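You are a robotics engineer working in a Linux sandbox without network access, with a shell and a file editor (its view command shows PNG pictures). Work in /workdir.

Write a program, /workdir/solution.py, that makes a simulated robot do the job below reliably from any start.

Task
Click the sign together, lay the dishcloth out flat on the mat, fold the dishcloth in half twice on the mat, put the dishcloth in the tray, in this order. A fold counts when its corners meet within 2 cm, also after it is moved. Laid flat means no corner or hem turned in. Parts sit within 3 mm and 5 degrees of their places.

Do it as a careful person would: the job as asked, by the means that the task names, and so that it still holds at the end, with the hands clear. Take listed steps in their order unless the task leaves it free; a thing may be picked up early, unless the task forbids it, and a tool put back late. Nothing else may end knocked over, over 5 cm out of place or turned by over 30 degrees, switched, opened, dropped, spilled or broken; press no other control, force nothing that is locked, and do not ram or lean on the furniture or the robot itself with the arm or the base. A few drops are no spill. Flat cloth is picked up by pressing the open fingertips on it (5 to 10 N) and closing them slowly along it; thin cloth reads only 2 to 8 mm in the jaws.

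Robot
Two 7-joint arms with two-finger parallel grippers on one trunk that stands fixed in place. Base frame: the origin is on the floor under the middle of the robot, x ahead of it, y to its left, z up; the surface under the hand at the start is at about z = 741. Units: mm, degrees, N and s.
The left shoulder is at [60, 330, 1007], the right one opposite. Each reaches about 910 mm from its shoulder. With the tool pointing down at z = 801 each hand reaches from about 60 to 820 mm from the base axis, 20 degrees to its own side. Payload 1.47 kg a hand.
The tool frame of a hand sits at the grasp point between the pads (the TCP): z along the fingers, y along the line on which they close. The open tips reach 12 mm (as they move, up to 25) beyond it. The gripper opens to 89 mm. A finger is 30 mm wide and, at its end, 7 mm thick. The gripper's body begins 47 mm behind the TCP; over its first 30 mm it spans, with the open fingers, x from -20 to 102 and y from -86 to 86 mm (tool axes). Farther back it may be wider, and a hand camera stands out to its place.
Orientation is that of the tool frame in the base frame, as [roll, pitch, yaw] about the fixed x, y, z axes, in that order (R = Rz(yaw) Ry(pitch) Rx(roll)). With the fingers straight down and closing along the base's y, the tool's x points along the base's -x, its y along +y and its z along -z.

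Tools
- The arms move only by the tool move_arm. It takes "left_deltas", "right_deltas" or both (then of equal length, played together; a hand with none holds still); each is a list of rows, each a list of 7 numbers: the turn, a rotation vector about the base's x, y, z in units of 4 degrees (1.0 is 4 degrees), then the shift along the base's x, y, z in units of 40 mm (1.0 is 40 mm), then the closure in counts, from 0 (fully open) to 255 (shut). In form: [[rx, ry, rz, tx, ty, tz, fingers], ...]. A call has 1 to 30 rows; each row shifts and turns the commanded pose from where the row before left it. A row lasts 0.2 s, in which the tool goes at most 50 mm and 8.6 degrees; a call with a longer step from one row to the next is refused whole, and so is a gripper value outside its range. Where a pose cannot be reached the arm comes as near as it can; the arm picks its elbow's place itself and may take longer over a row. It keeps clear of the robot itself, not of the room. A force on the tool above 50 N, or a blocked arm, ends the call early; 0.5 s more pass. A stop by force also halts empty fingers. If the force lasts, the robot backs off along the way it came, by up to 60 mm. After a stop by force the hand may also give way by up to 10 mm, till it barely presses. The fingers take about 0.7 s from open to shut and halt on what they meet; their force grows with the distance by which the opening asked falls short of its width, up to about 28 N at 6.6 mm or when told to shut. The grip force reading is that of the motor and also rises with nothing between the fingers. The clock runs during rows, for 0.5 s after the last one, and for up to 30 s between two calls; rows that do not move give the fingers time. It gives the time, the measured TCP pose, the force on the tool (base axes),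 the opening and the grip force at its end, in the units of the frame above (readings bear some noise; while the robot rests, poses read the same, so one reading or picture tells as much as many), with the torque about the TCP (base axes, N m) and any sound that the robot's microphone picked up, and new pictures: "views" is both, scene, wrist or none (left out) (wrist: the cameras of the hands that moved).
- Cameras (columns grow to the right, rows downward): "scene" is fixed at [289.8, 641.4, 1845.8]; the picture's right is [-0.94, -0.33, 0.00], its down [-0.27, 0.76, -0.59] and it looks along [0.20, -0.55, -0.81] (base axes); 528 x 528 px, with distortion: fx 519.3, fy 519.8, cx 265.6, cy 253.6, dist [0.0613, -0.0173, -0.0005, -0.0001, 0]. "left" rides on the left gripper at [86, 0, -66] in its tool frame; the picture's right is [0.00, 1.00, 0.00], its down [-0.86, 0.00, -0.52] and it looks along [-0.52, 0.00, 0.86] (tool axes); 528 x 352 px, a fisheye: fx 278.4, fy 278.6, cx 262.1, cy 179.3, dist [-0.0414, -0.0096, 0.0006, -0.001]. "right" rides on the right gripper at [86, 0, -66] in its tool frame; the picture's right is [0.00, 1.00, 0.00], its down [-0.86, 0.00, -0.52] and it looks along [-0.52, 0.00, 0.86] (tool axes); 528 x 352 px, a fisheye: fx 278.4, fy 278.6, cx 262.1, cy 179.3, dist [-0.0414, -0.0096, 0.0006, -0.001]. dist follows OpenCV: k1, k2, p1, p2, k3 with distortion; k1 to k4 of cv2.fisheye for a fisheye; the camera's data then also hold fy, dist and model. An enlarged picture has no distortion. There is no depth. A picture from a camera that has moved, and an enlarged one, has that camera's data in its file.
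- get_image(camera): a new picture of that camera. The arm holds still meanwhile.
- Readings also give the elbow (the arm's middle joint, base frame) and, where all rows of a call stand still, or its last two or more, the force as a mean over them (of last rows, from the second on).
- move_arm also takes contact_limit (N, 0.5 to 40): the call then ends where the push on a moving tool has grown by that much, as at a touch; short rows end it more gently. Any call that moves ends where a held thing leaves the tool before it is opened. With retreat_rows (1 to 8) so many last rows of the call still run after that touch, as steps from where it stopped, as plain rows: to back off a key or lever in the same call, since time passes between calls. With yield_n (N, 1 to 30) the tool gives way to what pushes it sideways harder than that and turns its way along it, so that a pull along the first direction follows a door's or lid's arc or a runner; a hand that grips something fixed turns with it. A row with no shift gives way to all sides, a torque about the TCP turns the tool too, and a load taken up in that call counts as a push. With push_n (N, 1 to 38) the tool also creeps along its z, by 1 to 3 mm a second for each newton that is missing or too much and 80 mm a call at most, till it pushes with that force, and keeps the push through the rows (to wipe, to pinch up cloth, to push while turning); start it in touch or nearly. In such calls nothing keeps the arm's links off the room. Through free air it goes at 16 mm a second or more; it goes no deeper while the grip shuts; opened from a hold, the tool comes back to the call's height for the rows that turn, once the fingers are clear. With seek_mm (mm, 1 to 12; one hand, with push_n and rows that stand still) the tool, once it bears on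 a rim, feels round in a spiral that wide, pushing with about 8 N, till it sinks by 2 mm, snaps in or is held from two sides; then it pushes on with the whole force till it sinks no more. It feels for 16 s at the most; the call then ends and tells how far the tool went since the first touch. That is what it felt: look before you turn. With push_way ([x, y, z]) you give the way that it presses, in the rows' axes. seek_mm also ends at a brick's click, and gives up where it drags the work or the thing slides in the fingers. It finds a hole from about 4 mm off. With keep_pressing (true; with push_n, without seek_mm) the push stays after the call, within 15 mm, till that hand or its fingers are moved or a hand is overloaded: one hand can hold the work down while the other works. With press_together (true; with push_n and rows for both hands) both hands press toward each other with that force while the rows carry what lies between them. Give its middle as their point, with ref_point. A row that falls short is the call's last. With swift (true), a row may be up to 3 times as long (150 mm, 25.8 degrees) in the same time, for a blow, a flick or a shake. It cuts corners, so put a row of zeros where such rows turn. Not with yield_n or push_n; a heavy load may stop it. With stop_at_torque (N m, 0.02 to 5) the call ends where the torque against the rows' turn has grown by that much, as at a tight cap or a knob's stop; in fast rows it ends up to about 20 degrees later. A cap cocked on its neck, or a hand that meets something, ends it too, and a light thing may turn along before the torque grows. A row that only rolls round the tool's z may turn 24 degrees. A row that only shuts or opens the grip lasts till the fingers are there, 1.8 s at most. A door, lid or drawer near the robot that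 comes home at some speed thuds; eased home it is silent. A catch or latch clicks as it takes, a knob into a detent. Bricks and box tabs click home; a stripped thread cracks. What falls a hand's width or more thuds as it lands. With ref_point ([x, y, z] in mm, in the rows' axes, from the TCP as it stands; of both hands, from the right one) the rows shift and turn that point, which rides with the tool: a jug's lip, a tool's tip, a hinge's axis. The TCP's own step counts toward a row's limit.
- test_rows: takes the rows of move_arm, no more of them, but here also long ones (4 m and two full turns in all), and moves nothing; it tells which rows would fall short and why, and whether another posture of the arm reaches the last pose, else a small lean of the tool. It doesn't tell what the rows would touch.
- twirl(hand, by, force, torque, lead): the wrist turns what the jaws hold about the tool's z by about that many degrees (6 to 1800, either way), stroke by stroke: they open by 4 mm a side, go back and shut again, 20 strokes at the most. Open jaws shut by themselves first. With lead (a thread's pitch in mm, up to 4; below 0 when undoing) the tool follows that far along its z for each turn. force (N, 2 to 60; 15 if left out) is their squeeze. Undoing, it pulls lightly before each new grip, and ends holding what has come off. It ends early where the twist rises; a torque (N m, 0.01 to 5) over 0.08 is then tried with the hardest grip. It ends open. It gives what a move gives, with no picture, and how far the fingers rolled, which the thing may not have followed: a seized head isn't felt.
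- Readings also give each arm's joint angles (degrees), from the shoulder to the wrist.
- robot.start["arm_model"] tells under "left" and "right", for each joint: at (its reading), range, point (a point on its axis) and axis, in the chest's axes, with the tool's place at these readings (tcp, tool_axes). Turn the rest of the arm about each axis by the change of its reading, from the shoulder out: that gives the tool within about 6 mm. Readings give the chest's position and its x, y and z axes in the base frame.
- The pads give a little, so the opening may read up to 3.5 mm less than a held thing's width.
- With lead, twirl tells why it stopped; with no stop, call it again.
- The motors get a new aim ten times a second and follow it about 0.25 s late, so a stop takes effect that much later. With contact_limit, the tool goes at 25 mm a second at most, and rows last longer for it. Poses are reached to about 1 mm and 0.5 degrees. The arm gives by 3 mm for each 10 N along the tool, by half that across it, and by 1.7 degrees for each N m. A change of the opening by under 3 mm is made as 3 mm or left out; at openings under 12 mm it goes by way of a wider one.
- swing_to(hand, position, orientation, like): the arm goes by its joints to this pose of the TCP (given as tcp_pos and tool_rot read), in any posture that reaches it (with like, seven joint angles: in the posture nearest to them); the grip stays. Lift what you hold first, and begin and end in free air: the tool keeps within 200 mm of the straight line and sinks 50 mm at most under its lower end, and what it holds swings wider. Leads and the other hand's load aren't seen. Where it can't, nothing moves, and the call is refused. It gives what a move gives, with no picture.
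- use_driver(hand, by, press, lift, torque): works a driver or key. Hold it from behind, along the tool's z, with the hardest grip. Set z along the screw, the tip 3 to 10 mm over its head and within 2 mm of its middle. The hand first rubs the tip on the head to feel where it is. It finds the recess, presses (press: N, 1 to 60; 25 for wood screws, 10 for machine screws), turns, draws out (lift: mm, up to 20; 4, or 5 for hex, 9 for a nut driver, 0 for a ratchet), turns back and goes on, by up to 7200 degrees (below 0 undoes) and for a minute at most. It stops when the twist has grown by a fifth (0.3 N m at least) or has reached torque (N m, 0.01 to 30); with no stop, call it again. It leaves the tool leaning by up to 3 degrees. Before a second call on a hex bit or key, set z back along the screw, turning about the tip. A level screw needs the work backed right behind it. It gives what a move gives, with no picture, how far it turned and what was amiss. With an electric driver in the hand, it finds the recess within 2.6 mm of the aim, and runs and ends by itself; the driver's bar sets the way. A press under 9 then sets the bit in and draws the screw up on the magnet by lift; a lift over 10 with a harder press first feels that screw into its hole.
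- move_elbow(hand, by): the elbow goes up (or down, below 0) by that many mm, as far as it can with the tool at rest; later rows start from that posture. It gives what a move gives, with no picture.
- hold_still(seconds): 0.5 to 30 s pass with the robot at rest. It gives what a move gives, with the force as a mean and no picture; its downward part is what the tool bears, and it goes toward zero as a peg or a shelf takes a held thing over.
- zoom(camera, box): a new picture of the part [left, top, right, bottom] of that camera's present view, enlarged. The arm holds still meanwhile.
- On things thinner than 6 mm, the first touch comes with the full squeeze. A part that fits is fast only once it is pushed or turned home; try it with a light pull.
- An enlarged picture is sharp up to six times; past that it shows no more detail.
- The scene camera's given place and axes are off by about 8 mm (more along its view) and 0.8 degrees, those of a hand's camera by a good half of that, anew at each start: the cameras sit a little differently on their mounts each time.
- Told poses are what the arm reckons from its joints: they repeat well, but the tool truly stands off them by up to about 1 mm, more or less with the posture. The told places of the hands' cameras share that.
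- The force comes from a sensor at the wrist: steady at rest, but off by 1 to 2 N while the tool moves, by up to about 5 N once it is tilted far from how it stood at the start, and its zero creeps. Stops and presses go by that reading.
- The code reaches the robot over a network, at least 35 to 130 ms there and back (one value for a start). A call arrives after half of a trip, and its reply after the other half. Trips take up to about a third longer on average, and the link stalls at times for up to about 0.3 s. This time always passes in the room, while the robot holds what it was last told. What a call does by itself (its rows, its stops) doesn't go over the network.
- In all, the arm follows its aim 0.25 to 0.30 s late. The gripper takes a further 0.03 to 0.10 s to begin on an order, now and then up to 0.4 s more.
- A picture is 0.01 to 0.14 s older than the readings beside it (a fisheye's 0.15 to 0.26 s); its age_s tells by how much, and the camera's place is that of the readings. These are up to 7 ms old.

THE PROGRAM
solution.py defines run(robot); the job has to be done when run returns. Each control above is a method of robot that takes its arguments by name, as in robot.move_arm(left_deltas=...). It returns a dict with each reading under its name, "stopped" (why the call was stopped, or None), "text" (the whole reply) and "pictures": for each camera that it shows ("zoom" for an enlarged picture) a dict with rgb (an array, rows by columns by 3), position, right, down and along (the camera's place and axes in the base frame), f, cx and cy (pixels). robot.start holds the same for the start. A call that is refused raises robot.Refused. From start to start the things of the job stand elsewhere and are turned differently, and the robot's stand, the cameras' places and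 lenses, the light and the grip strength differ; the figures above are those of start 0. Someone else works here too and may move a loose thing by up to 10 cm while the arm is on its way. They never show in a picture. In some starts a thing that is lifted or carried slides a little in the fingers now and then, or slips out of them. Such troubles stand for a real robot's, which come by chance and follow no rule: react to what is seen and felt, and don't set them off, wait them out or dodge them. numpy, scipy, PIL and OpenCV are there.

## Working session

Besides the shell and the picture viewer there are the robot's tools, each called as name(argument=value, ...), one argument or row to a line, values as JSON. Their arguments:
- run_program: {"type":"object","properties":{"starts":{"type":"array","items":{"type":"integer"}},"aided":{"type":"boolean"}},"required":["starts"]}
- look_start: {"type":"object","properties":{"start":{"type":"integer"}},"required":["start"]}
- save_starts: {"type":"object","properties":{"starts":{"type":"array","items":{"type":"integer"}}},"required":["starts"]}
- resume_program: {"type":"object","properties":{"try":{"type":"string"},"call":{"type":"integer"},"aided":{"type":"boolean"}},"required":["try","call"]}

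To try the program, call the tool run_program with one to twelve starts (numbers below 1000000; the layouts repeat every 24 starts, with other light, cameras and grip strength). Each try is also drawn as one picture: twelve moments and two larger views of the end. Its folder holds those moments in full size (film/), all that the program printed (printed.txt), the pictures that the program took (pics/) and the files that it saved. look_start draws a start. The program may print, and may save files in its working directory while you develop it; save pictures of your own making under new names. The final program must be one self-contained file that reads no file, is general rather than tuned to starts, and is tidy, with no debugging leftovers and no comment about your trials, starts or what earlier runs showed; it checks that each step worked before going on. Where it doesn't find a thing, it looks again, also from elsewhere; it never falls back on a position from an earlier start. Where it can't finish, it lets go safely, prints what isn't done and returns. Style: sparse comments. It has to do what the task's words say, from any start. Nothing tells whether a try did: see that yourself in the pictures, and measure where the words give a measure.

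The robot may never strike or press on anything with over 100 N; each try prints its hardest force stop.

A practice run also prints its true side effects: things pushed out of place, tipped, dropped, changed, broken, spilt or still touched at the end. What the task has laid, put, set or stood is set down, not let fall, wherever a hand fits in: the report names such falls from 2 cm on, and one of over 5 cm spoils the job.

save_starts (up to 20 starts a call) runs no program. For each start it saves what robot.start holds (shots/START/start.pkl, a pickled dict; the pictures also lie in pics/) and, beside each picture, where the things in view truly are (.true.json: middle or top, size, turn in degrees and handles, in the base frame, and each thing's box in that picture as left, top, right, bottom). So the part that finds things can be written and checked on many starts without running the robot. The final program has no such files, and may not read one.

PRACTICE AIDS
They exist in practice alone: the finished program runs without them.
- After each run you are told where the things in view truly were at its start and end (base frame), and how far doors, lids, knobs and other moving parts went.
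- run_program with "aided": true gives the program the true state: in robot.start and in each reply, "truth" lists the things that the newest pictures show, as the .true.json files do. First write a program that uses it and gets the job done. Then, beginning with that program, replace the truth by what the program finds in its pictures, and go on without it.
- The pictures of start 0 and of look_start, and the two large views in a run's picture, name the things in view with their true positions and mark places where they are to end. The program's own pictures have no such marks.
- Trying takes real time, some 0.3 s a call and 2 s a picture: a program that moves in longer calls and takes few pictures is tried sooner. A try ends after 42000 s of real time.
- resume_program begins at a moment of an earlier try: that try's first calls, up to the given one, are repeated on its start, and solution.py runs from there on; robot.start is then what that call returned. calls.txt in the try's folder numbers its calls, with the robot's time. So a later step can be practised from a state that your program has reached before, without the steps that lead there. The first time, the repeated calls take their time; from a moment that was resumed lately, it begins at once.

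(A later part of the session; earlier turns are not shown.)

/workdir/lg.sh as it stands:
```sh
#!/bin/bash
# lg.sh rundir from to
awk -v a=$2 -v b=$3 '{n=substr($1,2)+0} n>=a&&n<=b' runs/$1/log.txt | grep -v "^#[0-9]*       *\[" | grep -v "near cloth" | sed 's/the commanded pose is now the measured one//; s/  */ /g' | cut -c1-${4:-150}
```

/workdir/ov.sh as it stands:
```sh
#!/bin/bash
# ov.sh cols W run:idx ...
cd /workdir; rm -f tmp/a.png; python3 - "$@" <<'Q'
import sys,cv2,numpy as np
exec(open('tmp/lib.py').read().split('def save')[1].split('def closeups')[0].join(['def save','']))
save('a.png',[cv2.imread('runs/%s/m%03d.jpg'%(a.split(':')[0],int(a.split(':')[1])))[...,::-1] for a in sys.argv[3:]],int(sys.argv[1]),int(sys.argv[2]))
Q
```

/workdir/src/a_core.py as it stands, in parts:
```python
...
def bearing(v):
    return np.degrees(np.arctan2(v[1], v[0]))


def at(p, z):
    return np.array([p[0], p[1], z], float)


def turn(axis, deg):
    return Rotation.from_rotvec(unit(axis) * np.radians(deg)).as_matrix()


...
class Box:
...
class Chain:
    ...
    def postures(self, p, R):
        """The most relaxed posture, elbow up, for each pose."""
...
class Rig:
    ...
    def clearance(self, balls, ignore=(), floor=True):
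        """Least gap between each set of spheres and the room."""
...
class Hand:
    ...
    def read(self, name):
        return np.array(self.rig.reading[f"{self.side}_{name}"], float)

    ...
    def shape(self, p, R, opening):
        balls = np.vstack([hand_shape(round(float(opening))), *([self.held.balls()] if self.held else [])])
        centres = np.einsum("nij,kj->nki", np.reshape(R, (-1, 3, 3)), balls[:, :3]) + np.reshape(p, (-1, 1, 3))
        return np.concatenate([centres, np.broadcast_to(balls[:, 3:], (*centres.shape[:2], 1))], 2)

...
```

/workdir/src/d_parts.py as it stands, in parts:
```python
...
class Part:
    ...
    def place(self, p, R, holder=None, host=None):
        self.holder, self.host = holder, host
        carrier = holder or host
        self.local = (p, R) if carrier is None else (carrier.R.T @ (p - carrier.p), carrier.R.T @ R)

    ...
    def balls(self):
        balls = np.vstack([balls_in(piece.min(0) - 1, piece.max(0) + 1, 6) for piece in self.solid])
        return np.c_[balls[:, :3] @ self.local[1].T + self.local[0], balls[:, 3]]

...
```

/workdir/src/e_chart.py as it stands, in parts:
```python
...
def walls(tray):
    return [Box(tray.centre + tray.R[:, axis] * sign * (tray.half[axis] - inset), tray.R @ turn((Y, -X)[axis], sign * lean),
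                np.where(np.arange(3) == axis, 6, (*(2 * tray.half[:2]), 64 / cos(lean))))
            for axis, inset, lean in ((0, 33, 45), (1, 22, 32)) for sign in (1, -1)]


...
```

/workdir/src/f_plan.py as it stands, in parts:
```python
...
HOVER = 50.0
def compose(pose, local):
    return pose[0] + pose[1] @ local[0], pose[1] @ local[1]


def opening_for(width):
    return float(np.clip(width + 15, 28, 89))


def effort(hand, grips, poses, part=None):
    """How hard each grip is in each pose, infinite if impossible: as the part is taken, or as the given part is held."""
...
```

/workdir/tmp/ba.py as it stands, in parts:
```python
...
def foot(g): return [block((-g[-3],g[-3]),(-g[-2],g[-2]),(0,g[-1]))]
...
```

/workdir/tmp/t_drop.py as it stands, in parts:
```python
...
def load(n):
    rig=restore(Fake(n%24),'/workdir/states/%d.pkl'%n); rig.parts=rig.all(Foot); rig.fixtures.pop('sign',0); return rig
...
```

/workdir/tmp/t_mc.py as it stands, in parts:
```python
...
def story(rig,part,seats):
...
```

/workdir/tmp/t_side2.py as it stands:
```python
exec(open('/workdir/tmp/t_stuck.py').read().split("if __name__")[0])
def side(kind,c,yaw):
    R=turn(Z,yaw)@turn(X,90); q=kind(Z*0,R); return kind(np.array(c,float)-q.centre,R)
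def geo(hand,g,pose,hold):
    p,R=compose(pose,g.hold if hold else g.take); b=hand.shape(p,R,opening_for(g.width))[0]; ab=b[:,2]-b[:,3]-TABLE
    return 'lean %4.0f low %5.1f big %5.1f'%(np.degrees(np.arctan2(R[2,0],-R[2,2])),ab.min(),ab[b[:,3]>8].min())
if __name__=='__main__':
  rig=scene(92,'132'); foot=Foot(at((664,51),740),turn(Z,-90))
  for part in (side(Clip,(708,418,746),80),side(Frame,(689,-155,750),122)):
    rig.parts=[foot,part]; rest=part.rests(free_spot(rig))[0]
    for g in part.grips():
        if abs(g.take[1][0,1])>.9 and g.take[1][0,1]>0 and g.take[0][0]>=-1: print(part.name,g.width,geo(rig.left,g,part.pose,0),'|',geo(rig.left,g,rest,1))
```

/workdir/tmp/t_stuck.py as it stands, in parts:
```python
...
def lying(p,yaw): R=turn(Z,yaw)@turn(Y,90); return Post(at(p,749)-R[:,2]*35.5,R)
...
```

```bash
cd /workdir; ./lg.sh 147_start156 153 190 170 | grep "meas\|FAIL"; ls runs/147_start156/pics | grep -v json | sed -n 45,80p | tr '\n' ' '; ./ov.sh 4 1600 147_start156:24 147_start156:25 147_start156:26 147_start156:35 147_start156:36 147_start156:39 147_start156:40 147_start156:44
```

```text
#153 meas m33 foot sup 0.75 [665.1 49.4 752.9] d [0.3 1.3 0.2] [-0. 0. -0.3]
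#153 meas m34 post sup 0.94 [665.6 81.5 788.5] d [ 0.6 0. -1.4] [-0.3 0.3 0. ]
#161 meas m35 post sup 0.90 [ 656. -270.9 748.4] d [-1.1 -0.2 0.3] [-0. 0. -0.4]
#166 FAILED the post was not gripped < take_hold pick fetch mount build_sign
221_right.png 222_zoom.png 225_right.png 229_right.png 234_left.png 237_left.png 241_left.png 246_right.png 249_right.png 252_right.png 257_left.png 260_left.png 263_left.png 267_left.png 270_left.png 273_left.png 279_right.png 280_zoom.png 283_right.png 284_zoom.png 291_left.png 292_zoom.png 295_left.png 296_zoom.png 301_right.png 302_zoom.png 309_right.png 310_zoom.png 316_right.png 317_zoom.png 323_right.png 324_zoom.png 329_left.png 336_right.png 337_scene.png 351_left.png 
```

View /workdir/tmp/a.png

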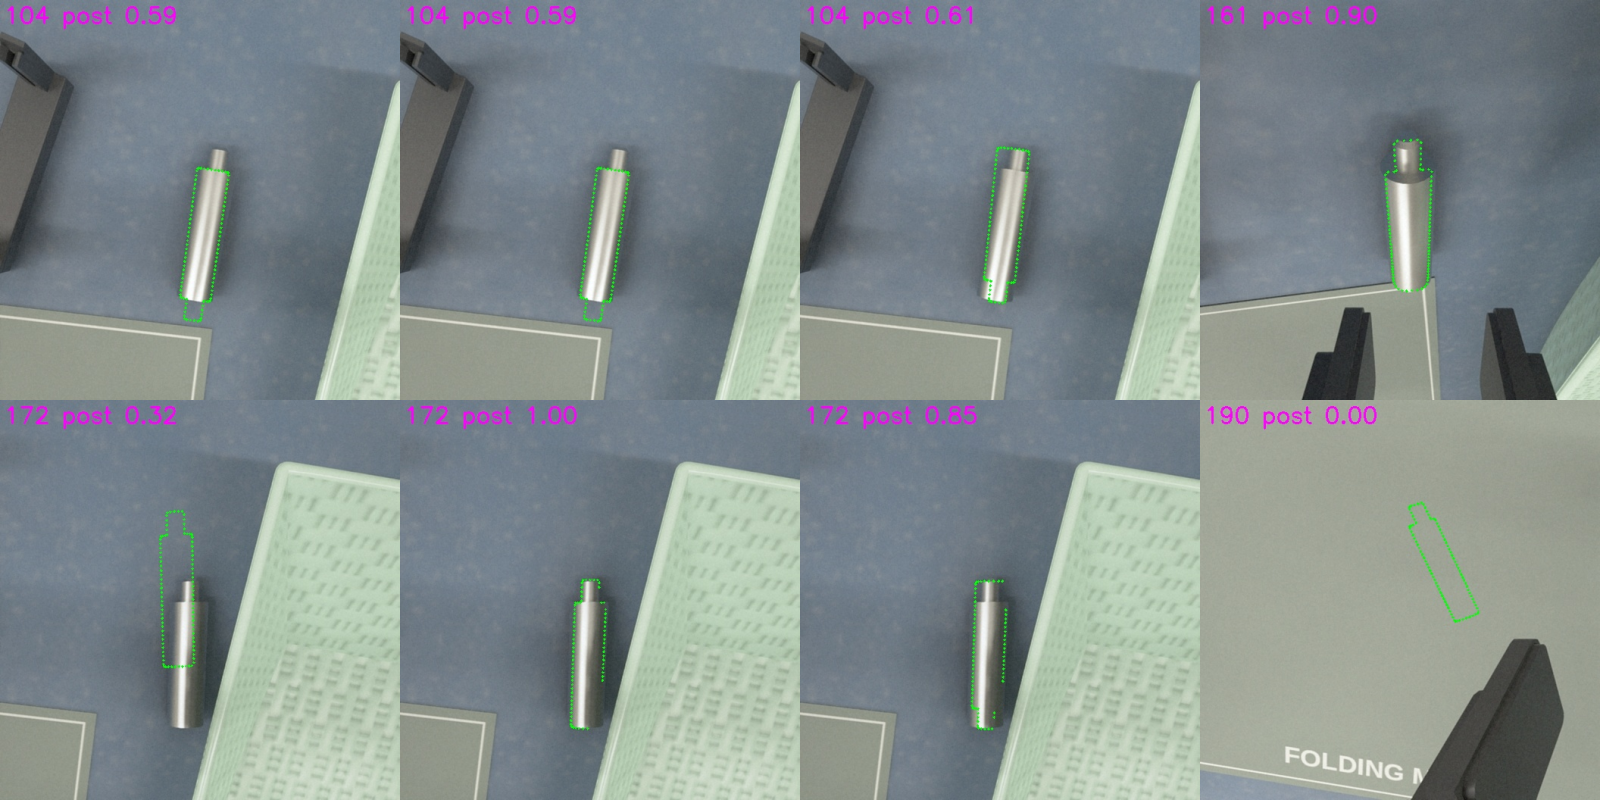

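```bash
cd /workdir/tmp; sed -n 1,30p t_drop.py | cut -c1-220; cat > t_tr.py <<'P'
exec(open('/workdir/tmp/t_mc.py').read().split("if __name__=='__main__':\n  for k")[0])
rig=load(84); foot=rig.parts[0]; print(foot.p,rig.tray.centre,bearing(rig.tray.R[:,0]))
part=lying(np.array([642,-320,749.]),-8); rig.parts.append(part)
print('gap',rig.clearance(part.balls()[None]*0+np.c_[part.balls()[:,:3],part.balls()[:,3]],[part],floor=False))
grips=part.grips()
for hand in rig.hands:
    c=effort(hand,grips,[part.pose])[:,0]
    for g,k in zip(grips,c):
        if np.isfinite(k): print(hand.side,round(k,1),g.width,round(g.drawback,1),compose(part.pose,g.take)[1].T.round(2).tolist())
seat=compose(foot.pose,(np.array([32,0,14.]),np.eye(3))); seats=[(seat[0],seat[1]@turn(Z,s)) for s in part.spins]
print(story(rig,part,seats))
P
python t_tr.py
```

```text
exec(open('/workdir/tmp/t_side2.py').read().split("if __name__=='__main__':\n  rig")[0])
import sys,time
def load(n):
    rig=restore(Fake(n%24),'/workdir/states/%d.pkl'%n); rig.parts=rig.all(Foot); rig.fixtures.pop('sign',0); return rig
def story(rig,part,seat):
    out=[]
    for _ in range(6):
        spot=free_spot(rig); w=plan(rig,part,seat,spot)
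        if w:
            out.append(w[0].side[0]+('F' if w[3] else 'U' if w[2][1][2,2]>.8 else 'L')+'%d'%w[1].width)
            if w[3]: return out
            part.place(*w[2])
        else:
            try: s=way_out(rig,part,spot)
            except Failed: return out+['STUCK']
            d=s.track[-1][0]-s.track[0][0]; part.place(part.p+d,part.R); out.append('drag%s c%.0f'%(fmt(d[:2]),s.cost))
    return out+['LOOP']
if __name__=='__main__':
  rng=np.random.default_rng(int(sys.argv[2])); names=sorted(int(f.split('/')[-1][:-4]) for f in glob.glob('/workdir/states/*.pkl') if f.split('/')[-1][:-4].isdigit())
  for k in range(int(sys.argv[1])):
    n=rng.choice(names); rig=load(n); foot=rig.parts[0]; kind=(Post,Post,Frame,Clip)[k%4]
    while True:
        c=foot.p+rng.normal(size=3)*(60,120,0); yaw=rng.uniform(0,360)
        part=lying(c,yaw) if kind is Post else side(kind,at(c,750 if kind is Frame else 746),yaw)
        g=rig.clearance(part.balls()[None],floor=False)[0]
        if g>-2 and rig.fixtures['leaflet'][1].distance(part.centre)<rig.fixtures['leaflet'][0].distance(part.centre)-150 and (kind is not Post or g<25): break
    seat=compose(foot.pose,(np.array({Post:(32,0,14),Frame:(0,0,74),Clip:(0,0,141)}[kind],float),np.eye(3)))
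    rig.parts.append(part); t=time.time(); print(n,part.name,fmt(part.centre-foot.p),round(yaw),'gap',round(g),story(rig,part,seat),round(time.time()-t),flush=True)Traceback (most recent call last):
  File "/workdir/tmp/t_tr.py", line 2, in <module>
    rig=load(84); foot=rig.parts[0]; print(foot.p,rig.tray.centre,bearing(rig.tray.R[:,0]))
  File "<string>", line 4, in load
  File "<string>", line 2574, in restore
FileNotFoundError: [Errno 2] No such file or directory: '/workdir/states/84.pkl'
```

```bash
cd /workdir/tmp; cat > t_tr.py <<'P'
exec(open('/workdir/tmp/t_mc.py').read().split("if __name__=='__main__':\n  for k")[0])
def scene(tray,yaw,footp):
    rig=load(73); rig.fixtures['leaflet'].reverse(); foot=rig.parts[0]; d=np.array(footp)-foot.p; foot.place(np.array(footp,float),foot.R)
    for b in rig.fixtures['leaflet']: b.centre=b.centre+d
    rig.mat=(rig.mat[0]+d,rig.mat[1]); rig.low=rig.low+[d[0],0]; rig.high=rig.high+[d[0],0]; rig.fixtures.pop('block',0); rig.fixtures.pop('carton',0)
    rig.tray=Box(at(tray,772),turn(Z,yaw),(412,280,64)); rig.fixtures['tray']=walls(rig.tray); return rig,foot
if __name__=='__main__':
  rig,foot=scene((510,-452),-3.5,(665,50,740))
  part=lying(np.array([642,-320,749.]),-8); rig.parts.append(part)
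  grips=part.grips()
  for hand in rig.hands:
    c=effort(hand,grips,[part.pose])[:,0]
    for g,k in zip(grips,c):
        if np.isfinite(k): print(hand.side,round(k,1),g.width,round(g.drawback,1),compose(part.pose,g.take)[1].T.round(2).tolist())
  seat=compose(foot.pose,(np.array([32,0,14.]),np.eye(3))); seats=[(seat[0],seat[1]@turn(Z,s)) for s in part.spins]
  print(story(rig,part,seats))
  for g in grips:
    if g.width>40 and g.drawback<3.1:
        p,R=compose(part.pose,g.take); balls=rig.right.shape(p+np.outer((0,.4,1),Z*HOVER),np.tile(R,(3,1,1)),opening_for(g.width))
        print(R.T.round(2).tolist(),rig.clearance(balls,[part],floor=False).round(1),rig.right.chain.postures(p,R)[1].round(1))
P
python t_tr.py
```

```text
['drag[-80,96] t54', 'rF']
[[0.11, 0.81, -0.57], [0.99, -0.14, 0.0], [-0.08, -0.57, -0.82]] [81.9 74.7 73. ] [0.2]
[[0.13, 0.93, -0.34], [0.99, -0.14, 0.0], [-0.05, -0.34, -0.94]] [81.8 75.3 71.6] [0.2]
[[0.14, 0.99, -0.0], [0.99, -0.14, 0.0], [0.0, -0.0, -1.0]] [57.6 71.1 71.4] [0.2]
[[0.13, 0.93, 0.34], [0.99, -0.14, 0.0], [0.05, 0.34, -0.94]] [25.7 43.5 67.2] [0.6]
[[0.11, 0.81, 0.57], [0.99, -0.14, 0.0], [0.08, 0.57, -0.82]] [ 0.  19.9 49.9] [1.2]
[[-0.11, -0.81, -0.57], [-0.99, 0.14, -0.0], [0.08, 0.57, -0.82]] [-8.2  2.4 18.5] [0.7]
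[[-0.13, -0.93, -0.34], [-0.99, 0.14, -0.0], [0.05, 0.34, -0.94]] [-0.2 11.2 37.3] [0.4]
[[-0.14, -0.99, 0.0], [-0.99, 0.14, -0.0], [0.0, -0.0, -1.0]] [15.5 35.5 65.5] [0.4]
[[-0.13, -0.93, 0.34], [-0.99, 0.14, -0.0], [-0.05, -0.34, -0.94]] [56.2 74.4 71.6] [0.7]
[[-0.11, -0.81, 0.57], [-0.99, 0.14, -0.0], [-0.08, -0.57, -0.82]] [81.9 74.7 73. ] [0.8]
[[0.11, 0.81, -0.57], [0.99, -0.14, 0.0], [-0.08, -0.57, -0.82]] [81.9 74.7 73. ] [0.2]
[[0.13, 0.93, -0.34], [0.99, -0.14, 0.0], [-0.05, -0.34, -0.94]] [81.8 75.3 71.6] [0.2]
[[0.14, 0.99, 0.0], [0.99, -0.14, 0.0], [0.0, -0.0, -1.0]] [57.6 71.1 71.4] [0.2]
[[0.13, 0.93, 0.34], [0.99, -0.14, 0.0], [0.05, 0.34, -0.94]] [25.7 43.5 67.2] [0.6]
[[0.11, 0.81, 0.57], [0.99, -0.14, 0.0], [0.08, 0.57, -0.82]] [ 0.  19.9 49.9] [1.2]
[[-0.11, -0.81, -0.57], [-0.99, 0.14, -0.0], [0.08, 0.57, -0.82]] [-8.2  2.4 18.5] [0.7]
[[-0.13, -0.93, -0.34], [-0.99, 0.14, -0.0], [0.05, 0.34, -0.94]] [-0.2 11.2 37.3] [0.4]
[[-0.14, -0.99, -0.0], [-0.99, 0.14, -0.0], [0.0, -0.0, -1.0]] [15.5 35.5 65.5] [0.4]
[[-0.13, -0.93, 0.34], [-0.99, 0.14, -0.0], [-0.05, -0.34, -0.94]] [56.2 74.4 71.6] [0.7]
[[-0.11, -0.81, 0.57], [-0.99, 0.14, -0.0], [-0.08, -0.57, -0.82]] [81.9 74.7 73. ] [0.8]
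[[0.11, 0.81, -0.57], [0.99, -0.14, 0.0], [-0.08, -0.57, -0.82]] [81.9 74.7 73. ] [0.2]
[[0.13, 0.93, -0.34], [0.99, -0.14, 0.0], [-0.05, -0.34, -0.94]] [81.8 75.3 71.6] [0.2]
[[0.14, 0.99, -0.0], [0.99, -0.14, 0.0], [0.0, -0.0, -1.0]] [57.6 71.1 71.4] [0.2]
[[0.13, 0.93, 0.34], [0.99, -0.14, 0.0], [0.05, 0.34, -0.94]] [25.7 43.5 67.2] [0.6]
[[0.11, 0.81, 0.57], [0.99, -0.14, 0.0], [0.08, 0.57, -0.82]] [ 0.  19.9 49.9] [1.2]
[[-0.11, -0.81, -0.57], [-0.99, 0.14, -0.0], [0.08, 0.57, -0.82]] [-8.2  2.4 18.5] [0.7]
[[-0.13, -0.93, -0.34], [-0.99, 0.14, -0.0], [0.05, 0.34, -0.94]] [-0.2 11.2 37.3] [0.4]
[[-0.14, -0.99, 0.0], [-0.99, 0.14, -0.0], [0.0, -0.0, -1.0]] [15.5 35.5 65.5] [0.4]
[[-0.13, -0.93, 0.34], [-0.99, 0.14, -0.0], [-0.05, -0.34, -0.94]] [56.2 74.4 71.6] [0.7]
[[-0.11, -0.81, 0.57], [-0.99, 0.14, -0.0], [-0.08, -0.57, -0.82]] [81.9 74.7 73. ] [0.8]
```

```bash
cd /workdir/tmp; cat >> t_tr.py <<'P'
  print(part.centre,part.R.round(2),[ (b.centre.round(),b.half.round()) for b in rig.fixtures['tray']])
  g=[g for g in grips if g.width>40][0]; print(compose(part.pose,g.take), len(grips), sorted({(g.width,round(g.drawback,1)) for g in grips}))
P
python t_tr.py | tail -12; grep -n "def lying" -A2 *.py | head
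```

```text
[[0.11, 0.81, 0.57], [0.99, -0.14, 0.0], [0.08, 0.57, -0.82]] [ 0.  19.9 49.9] [1.2]
[[-0.11, -0.81, -0.57], [-0.99, 0.14, -0.0], [0.08, 0.57, -0.82]] [-8.2  2.4 18.5] [0.7]
[[-0.13, -0.93, -0.34], [-0.99, 0.14, -0.0], [0.05, 0.34, -0.94]] [-0.2 11.2 37.3] [0.4]
[[-0.14, -0.99, 0.0], [-0.99, 0.14, -0.0], [0.0, -0.0, -1.0]] [15.5 35.5 65.5] [0.4]
[[-0.13, -0.93, 0.34], [-0.99, 0.14, -0.0], [-0.05, -0.34, -0.94]] [56.2 74.4 71.6] [0.7]
[[-0.11, -0.81, 0.57], [-0.99, 0.14, -0.0], [-0.08, -0.57, -0.82]] [81.9 74.7 73. ] [0.8]
[ 561.65 -224.24  749.  ] [[ 0.    0.14  0.99]
 [-0.    0.99 -0.14]
 [-1.    0.    0.  ]] [(array([ 683., -463.,  772.]), array([  3., 140.,  45.])), (array([ 337., -441.,  772.]), array([  3., 140.,  45.])), (array([ 517., -334.,  772.]), array([206.,   3.,  38.])), (array([ 503., -570.,  772.]), array([206.,   3.,  38.]))]
(array([ 561.94, -218.59,  766.15]), array([[ 0.11,  0.99, -0.08],
       [ 0.81, -0.14, -0.57],
       [-0.57,  0.  , -0.82]])) 200 [(18, 0.0), (18, 0.6), (18, 2.0), (18, 2.4), (18, 2.6), (18, 4.4), (71, 1.0), (71, 1.6), (71, 3.4)]
t_stuck.py:10:def lying(p,yaw): R=turn(Z,yaw)@turn(Y,90); return Post(at(p,749)-R[:,2]*35.5,R)
t_stuck.py-11-if __name__=='__main__':
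t_stuck.py-12-  for n,post,others in ((92,lying((790,-133),11),[Frame(at((681,-186),740),turn(Z,-6))]),(93,lying((733,-127),-174),[Frame(at((787,-276),740),turn(Z,92))])):
```

```bash
cd /workdir/tmp; sed -i 's/^  print(story(rig,part,seats))//; s/g.drawback<3.1/g.drawback<1.1/' t_tr.py; python t_tr.py | head -10
```

```text
[[0.11, 0.81, -0.57], [0.99, -0.14, 0.0], [-0.08, -0.57, -0.82]] [-8.3 -5.9 -3.3] [0.3]
[[0.13, 0.93, -0.34], [0.99, -0.14, 0.0], [-0.05, -0.34, -0.94]] [-9.8 -9.4 -4.4] [0.2]
[[0.14, 0.99, 0.0], [0.99, -0.14, 0.0], [0.0, -0.0, -1.0]] [-11.9  -8.9  -5.5] [0.2]
[[0.13, 0.93, 0.34], [0.99, -0.14, 0.0], [0.05, 0.34, -0.94]] [-11.8 -10.   -5.5] [0.5]
[[0.11, 0.81, 0.57], [0.99, -0.14, 0.0], [0.08, 0.57, -0.82]] [-9.7 -9.4 -6.4] [0.8]
[[-0.11, -0.81, -0.57], [-0.99, 0.14, -0.0], [0.08, 0.57, -0.82]] [-9.7 -9.4 -6.4] [0.5]
[[-0.13, -0.93, -0.34], [-0.99, 0.14, -0.0], [0.05, 0.34, -0.94]] [-11.8 -10.   -5.5] [0.3]
[[-0.14, -0.99, -0.0], [-0.99, 0.14, -0.0], [0.0, -0.0, -1.0]] [-11.9  -8.9  -5.5] [0.3]
[[-0.13, -0.93, 0.34], [-0.99, 0.14, -0.0], [-0.05, -0.34, -0.94]] [-9.8 -9.4 -4.4] [0.6]
[[-0.11, -0.81, 0.57], [-0.99, 0.14, -0.0], [-0.08, -0.57, -0.82]] [-8.3 -5.9 -3.3] [0.8]
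```

```bash
cd /workdir; cat src/h_cloth.py
```

```text
# ---------------------------------------------------------------- seeing the cloth

OPEN, HALF, QUARTER = (400, 282), (400, 141), (200, 141)
CORNERS = np.array([(-1, -1), (1, -1), (1, 1), (-1, 1)])


class Cloth:
    """The cloth's outline as a rectangle of the given size; x runs along it, to the left or away from the robot."""

    def __init__(self, chart, size):
        fabric, ground = chart.layer("cloth", MAT + 1), sum(chart.layer(shade, MAT + 1) for shade in ("mat", "table", "tray"))
        ground = np.minimum(ground, 1)
        mask = largest(grown(grown(grown(fabric > 0.5, 3), -8), 5))
        self.size, self.area = np.array(size, float), mask.sum() * CELL ** 2
        self.match, self.p, self.yaw = chart.slab(np.float32(mask) - ground, size, range(-44, 136, 4))
        fall = np.dstack(np.gradient(cv2.GaussianBlur(np.float32(mask), (0, 0), 1.5)))
        rim = mask & ~grown(mask, -CELL) & grown(ground > 0.5, 8)
        self.rim = (chart.grid[rim] - unit(fall[rim] + 1e-9) * CELL / 2 - self.p[:2]) @ self.R[:2, :2]
        self.corners = np.array([self.point(self.corner(signs)) for signs in CORNERS])

    R = property(lambda self: turn(Z, self.yaw))

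    @property
    def warp(self):
        """How far the worst corner lies from that of a true rectangle."""
        ideal, seen = (CORNERS * self.size / 2) @ (1, 1j), (self.corners - self.corners.mean(0)) @ (1, 1j, 0)
        return np.abs(seen - ideal * np.exp(1j * np.angle(np.vdot(ideal, seen)))).max()

    def is_neat(self, match=0.88):
        return self.match > match and 0.9 < self.area / self.size.prod() < 1.15

    def point(self, local):
        return at(self.p + self.R[:, :2] @ local, MAT)

    def edge(self, axis, sign, place, reach=40):
        """Where the outline crosses this axis on this side, at a place along the other axis."""
        across, along = self.rim[:, axis], self.rim[:, 1 - axis]
        near = ((np.abs(across - sign * self.size[axis] / 2) < 25) & (np.abs(along - place) < reach)
                & (np.abs(along) < self.size[1 - axis] / 2 - 14))
        if near.sum() < 8:
            return sign * self.size[axis] / 2
        return least_squares(lambda v: v[0] + v[1] * (along[near] - place) - across[near],
                             (np.median(across[near]), 0), loss="soft_l1").x[0]

    def end(self, sign):
        """The middle of one end of the folded cloth, reckoned from the crease."""
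        across = self.edge(1, 1, sign * (self.size[0] / 2 - 35)) - 70
        return self.point((self.edge(0, sign, across, 25), across))

    def corner(self, signs):
        return np.array([self.edge(axis, signs[axis], signs[1 - axis] * self.size[1 - axis] / 2, 90) for axis in (0, 1)])


def look_down(hand, place):
    """A list with a wide picture of this place from above; it is empty if the hand cannot get there."""
    spots = hand.eye.vantages(place, (0, hand.outward(place)), (31, 40, 50), (400,), 12)
    hand.grip(89)
    for spot in sorted(spots, key=lambda spot: spot[3] + 10 * spot[1][2, 2] + 4 * abs(spot[1][1, 0]))[:2]:
        with contextlib.suppress(Failed):
            hand.go(*spot[:3])
            return [hand.eye.wide()]
    return []


def bare_chart(rig, views, rightmost=-np.inf):
    if not views:
        raise Failed("no camera can be brought over the cloth")
    chart = Chart(views, np.maximum(rig.low - 12, (-np.inf, rightmost)), rig.high)
    mask_known(rig, chart)
    return chart


def see_cloth(rig, centre, size):
    """Measures the cloth in a picture by each hand."""
    views = []
    for hand in rig.hands:
        hand.other.park()
        views += look_down(hand, centre + Y * hand.sign * size[0] / 5)
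    return Cloth(bare_chart(rig, views), size)


# ---------------------------------------------------------------- laying the cloth out

Stance = collections.namedtuple("Stance", "cost hand track posture bodies")


def lead(R):
    """The way back from a touch: straight up, or along the tool if that leans far."""
    return np.where(R[..., 2:, 2] < -0.9, Z, -R[..., 2])


def stances(hand, tracks, opening, drawbacks=0, marks=7, ignore=(), least=4):
    """Those tracks of poses that the arm can follow, the easiest first."""
    marks = np.linspace(0, len(tracks[0]) - 1, marks).astype(int)
    p, R = (np.array([[track[i][k] for track in tracks] for i in marks]) for k in (0, 1))
    first, worst = hand.chain.postures(p[0] + lead(R[0]) * 60, R[0])
    q, bodies = first, []
    for pose in zip(p, R):
        q, strain = hand.chain.solve(*pose, q, relax=6)
        worst = np.maximum(worst, strain)
        bodies.append(hand.body(q, opening))
    bodies = np.stack(bodies, 1)
    gap = hand.rig.clearance(np.concatenate([hand.body(first, opening)[:, None], bodies], 1), ignore, floor=False).min(1)
    cost = worst + np.maximum(0, 25 - gap) / 3 + drawbacks
    return [Stance(cost[i], hand, tracks[i], first[i], bodies[i]) for i in cost.argsort() if worst[i] < 15 and gap[i] > least]


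def easiest(choices):
    if not choices:
        raise Failed("the hand cannot reach the cloth")
    return min(choices, key=lambda stance: stance.cost)


def best_pair(lefts, rights, apart=45):
    """The easiest two stances in which the arms keep apart."""
    for pair in sorted(itertools.product(lefts, rights), key=lambda pair: pair[0].cost + pair[1].cost)[:1500]:
        a, b = (stance.bodies[:, stance.bodies[0, :, 3] > 10] for stance in pair)
        if (norm(a[:, :, None, :3] - b[:, None, :, :3]) - a[:, :, None, 3] - b[:, None, :, 3]).min() > apart:
            return pair
    raise Failed("the hands cannot reach the cloth")


def together(hands, tracks, **options):
    """Plays the tracks to their ends; cloth that merely brushes past open fingers is no reason to stop."""
    rig = hands[0].rig
    while tracks[0]:
        stopped = rig.play(dict(zip(hands, tracks)), **options)
        if stopped and ("left the tool" not in stopped or all(track[0][2] is None and hand.opening == 0
                                                              for hand, track in zip(hands, tracks))):
            raise Failed(stopped)
        tracks = [track[rig.rows_played:] for track in tracks]


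def approach(chosen, opening):
    """Brings the hands to just above the beginnings of their tracks."""
    hands = [stance.hand for stance in chosen]
    order = sorted(chosen, key=lambda stance: stance.hand.sign * stance.track[0][0][1])
    order[0].hand.other.park()
    for stance in order:
        p, R = stance.track[0]
        stance.hand.grip(opening)
        stance.hand.go(p + lead(R) * 60, R, stance.posture)
    together(hands, [[(stance.track[0][0] + lead(stance.track[0][1]) * back, None, None) for back in (40, 22, 10, 5, 5)] for stance in chosen])
    return hands


def rise(hands, way=Z):
    together(hands, [[(hand.aim_p + way * back, None, None) for back in (8, 20, 40, 65, 90)] for hand in hands])


def pressings(hand, way, places):
    """Stances for pressing on one of these places of the cloth (along, across, drawback) as it goes its way."""
    tracks, drawbacks = [], []
    for (along, across, drawback), spin, tilt in itertools.product(places, range(0, 360, 45), (0, 22)):
        tips = [at(pose, MAT) + turn(Z, pose[2]) @ (along, across, 0) for pose in way]
        tools = [tool(pose[2] + spin, tilt) for pose in way]
        if min(p[0] for p in tips) > hand.rig.low[0] + 36:
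            tracks.append([(p - R[:, 2] * tip(45) + Z * 15 * sin(tilt), R) for p, R in zip(tips, tools)])
            drawbacks.append(drawback + tilt / 3)
    return stances(hand, tracks, 45, np.array(drawbacks)) if tracks else []


def slide(chosen, opening=45):
    """Draws what lies under the fingertips along."""
    hands = approach(chosen, opening)
    press = dict(push_n=6, push_way=[0, 0, -1])
    together(hands, [[(None, None, None)] * 5 for _ in hands], **press)
    together(hands, [[(at(p, stance.hand.aim_p[2]), R, None) for p, R in stance.track] for stance in chosen], **press)
    rise(hands, lead(hands[0].aim_R))


def uncover(rig):
    """Draws the cloth back from the parts, as far as it can hang over the table's edge without sliding off."""
    if rig.uncovered:
        return
    cloth = see_cloth(rig, rig.mat[0] + Y * 350, OPEN)
    report(rig, cloth, 'cover')  #dbg
    far = (cloth.corners[1] + cloth.corners[2]) / 2
    pull = min(85, far[0] - rig.low[0] - 250)
    if pull > 20 and abs(cloth.yaw) < 40:
        way = np.linspace(at(cloth.p, cloth.yaw), at(cloth.p - X * pull, cloth.yaw), 8)
        choices = []
        for hand in rig.hands:
            sides = hand.sign * np.array([105, 75, 45])
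            alongs = (rig.low[0] + 42 + pull - cloth.p[0] + sides * sin(cloth.yaw)) / cos(cloth.yaw)
            choices.append(pressings(hand, way, list(zip(alongs, sides, (0, 2, 5)))))
        slide(best_pair(*choices))
    rig.uncovered = True
    for part in rig.parts:
        part.confirmed &= norm(part.p - far) > 220


def way_round(cloth, centre, yaw):
    """Poses (x, y, yaw) that swing the cloth round its far corner, which first draws back from what stands behind."""
    corner = np.array([200, -141, 0])
    start, end = cloth.p + cloth.R @ corner, centre + turn(Z, yaw) @ corner
    way = []
    for t in np.linspace(0, 1, 2 + int((7 * abs(yaw - cloth.yaw) + norm(end - start)) / 18)):
        shares = (min(1, 2.5 * t), t * t, 0) if start[0] > end[0] else (min(1, 2.5 * t), t, 0)
        now = cloth.yaw + (yaw - cloth.yaw) * t
        way.append(at(start + (end - start) * shares - turn(Z, now) @ corner, now))
    return way


def swing_round(rig, cloth, centre, yaw):
    way = way_round(cloth, centre, yaw)
    pair = best_pair(pressings(rig.left, way, [(160, -105, 0), (125, -105, 3), (160, -60, 3), (165, -10, 6)]),
                     pressings(rig.right, way, [(along, -105, along / 15 + 11) for along in range(-135, 70, 20)]))
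    dbg('slide', [(float(s.cost.round(1)), fmt((s.track[0][0] - cloth.p) @ cloth.R)) for s in pair])  #dbg
    slide(pair)


def square_up(rig, cloth, centre, yaw):
    """Draws the two corners of one long edge to their places, which pulls the rest straight."""
    R = turn(Z, yaw)
    misses = CORNERS * OPEN / 2 - ((cloth.corners - centre) @ R)[:, :2]
    pair = max(((1, 0), (2, 3)), key=lambda pair: sum(norm(misses[i]) + misses[i, 1] * CORNERS[i, 1] for i in pair))
    choices = []
    for hand, i in zip(rig.hands, pair):
        begin = cloth.corners[i] - R[:, :2] @ (CORNERS[i] * 36)
        end = begin + R[:, :2] @ (misses[i] + CORNERS[i] * (2, 0))
        choices.append(pressings(hand, np.linspace(at(begin, yaw), at(end, yaw), 8), [(0, 0, 0)]))
    dbg('square', pair, fmt(misses))  #dbg
    slide(best_pair(*choices))


def lay_out(rig, place):
    centre, yaw = rig.mat
    hem = centre + np.linspace((-141, -200, 10), (141, -200, 10), 9)
    goal = centre + Y * np.clip(35 - rig.tray.distance(hem).min(), 0, 14)
    for warp in (6, 6, 6, 7, 8, 10, 12):
        cloth = see_cloth(rig, place, OPEN)
        report(rig, cloth, 'open')  #dbg
        on_mat = (np.abs((cloth.corners - centre) @ turn(Z, yaw))[:, :2] < (160, 226)).all()
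        if on_mat and cloth.warp < warp:
            return cloth
        if norm(cloth.p - goal) > 45 or abs(cloth.yaw - yaw - 90) > 12:
            swing_round(rig, cloth, goal, yaw + 90)
        else:
            square_up(rig, cloth, goal, yaw + 90)
        place = centre
    raise Hopeless("the cloth could not be laid out on the mat")
```

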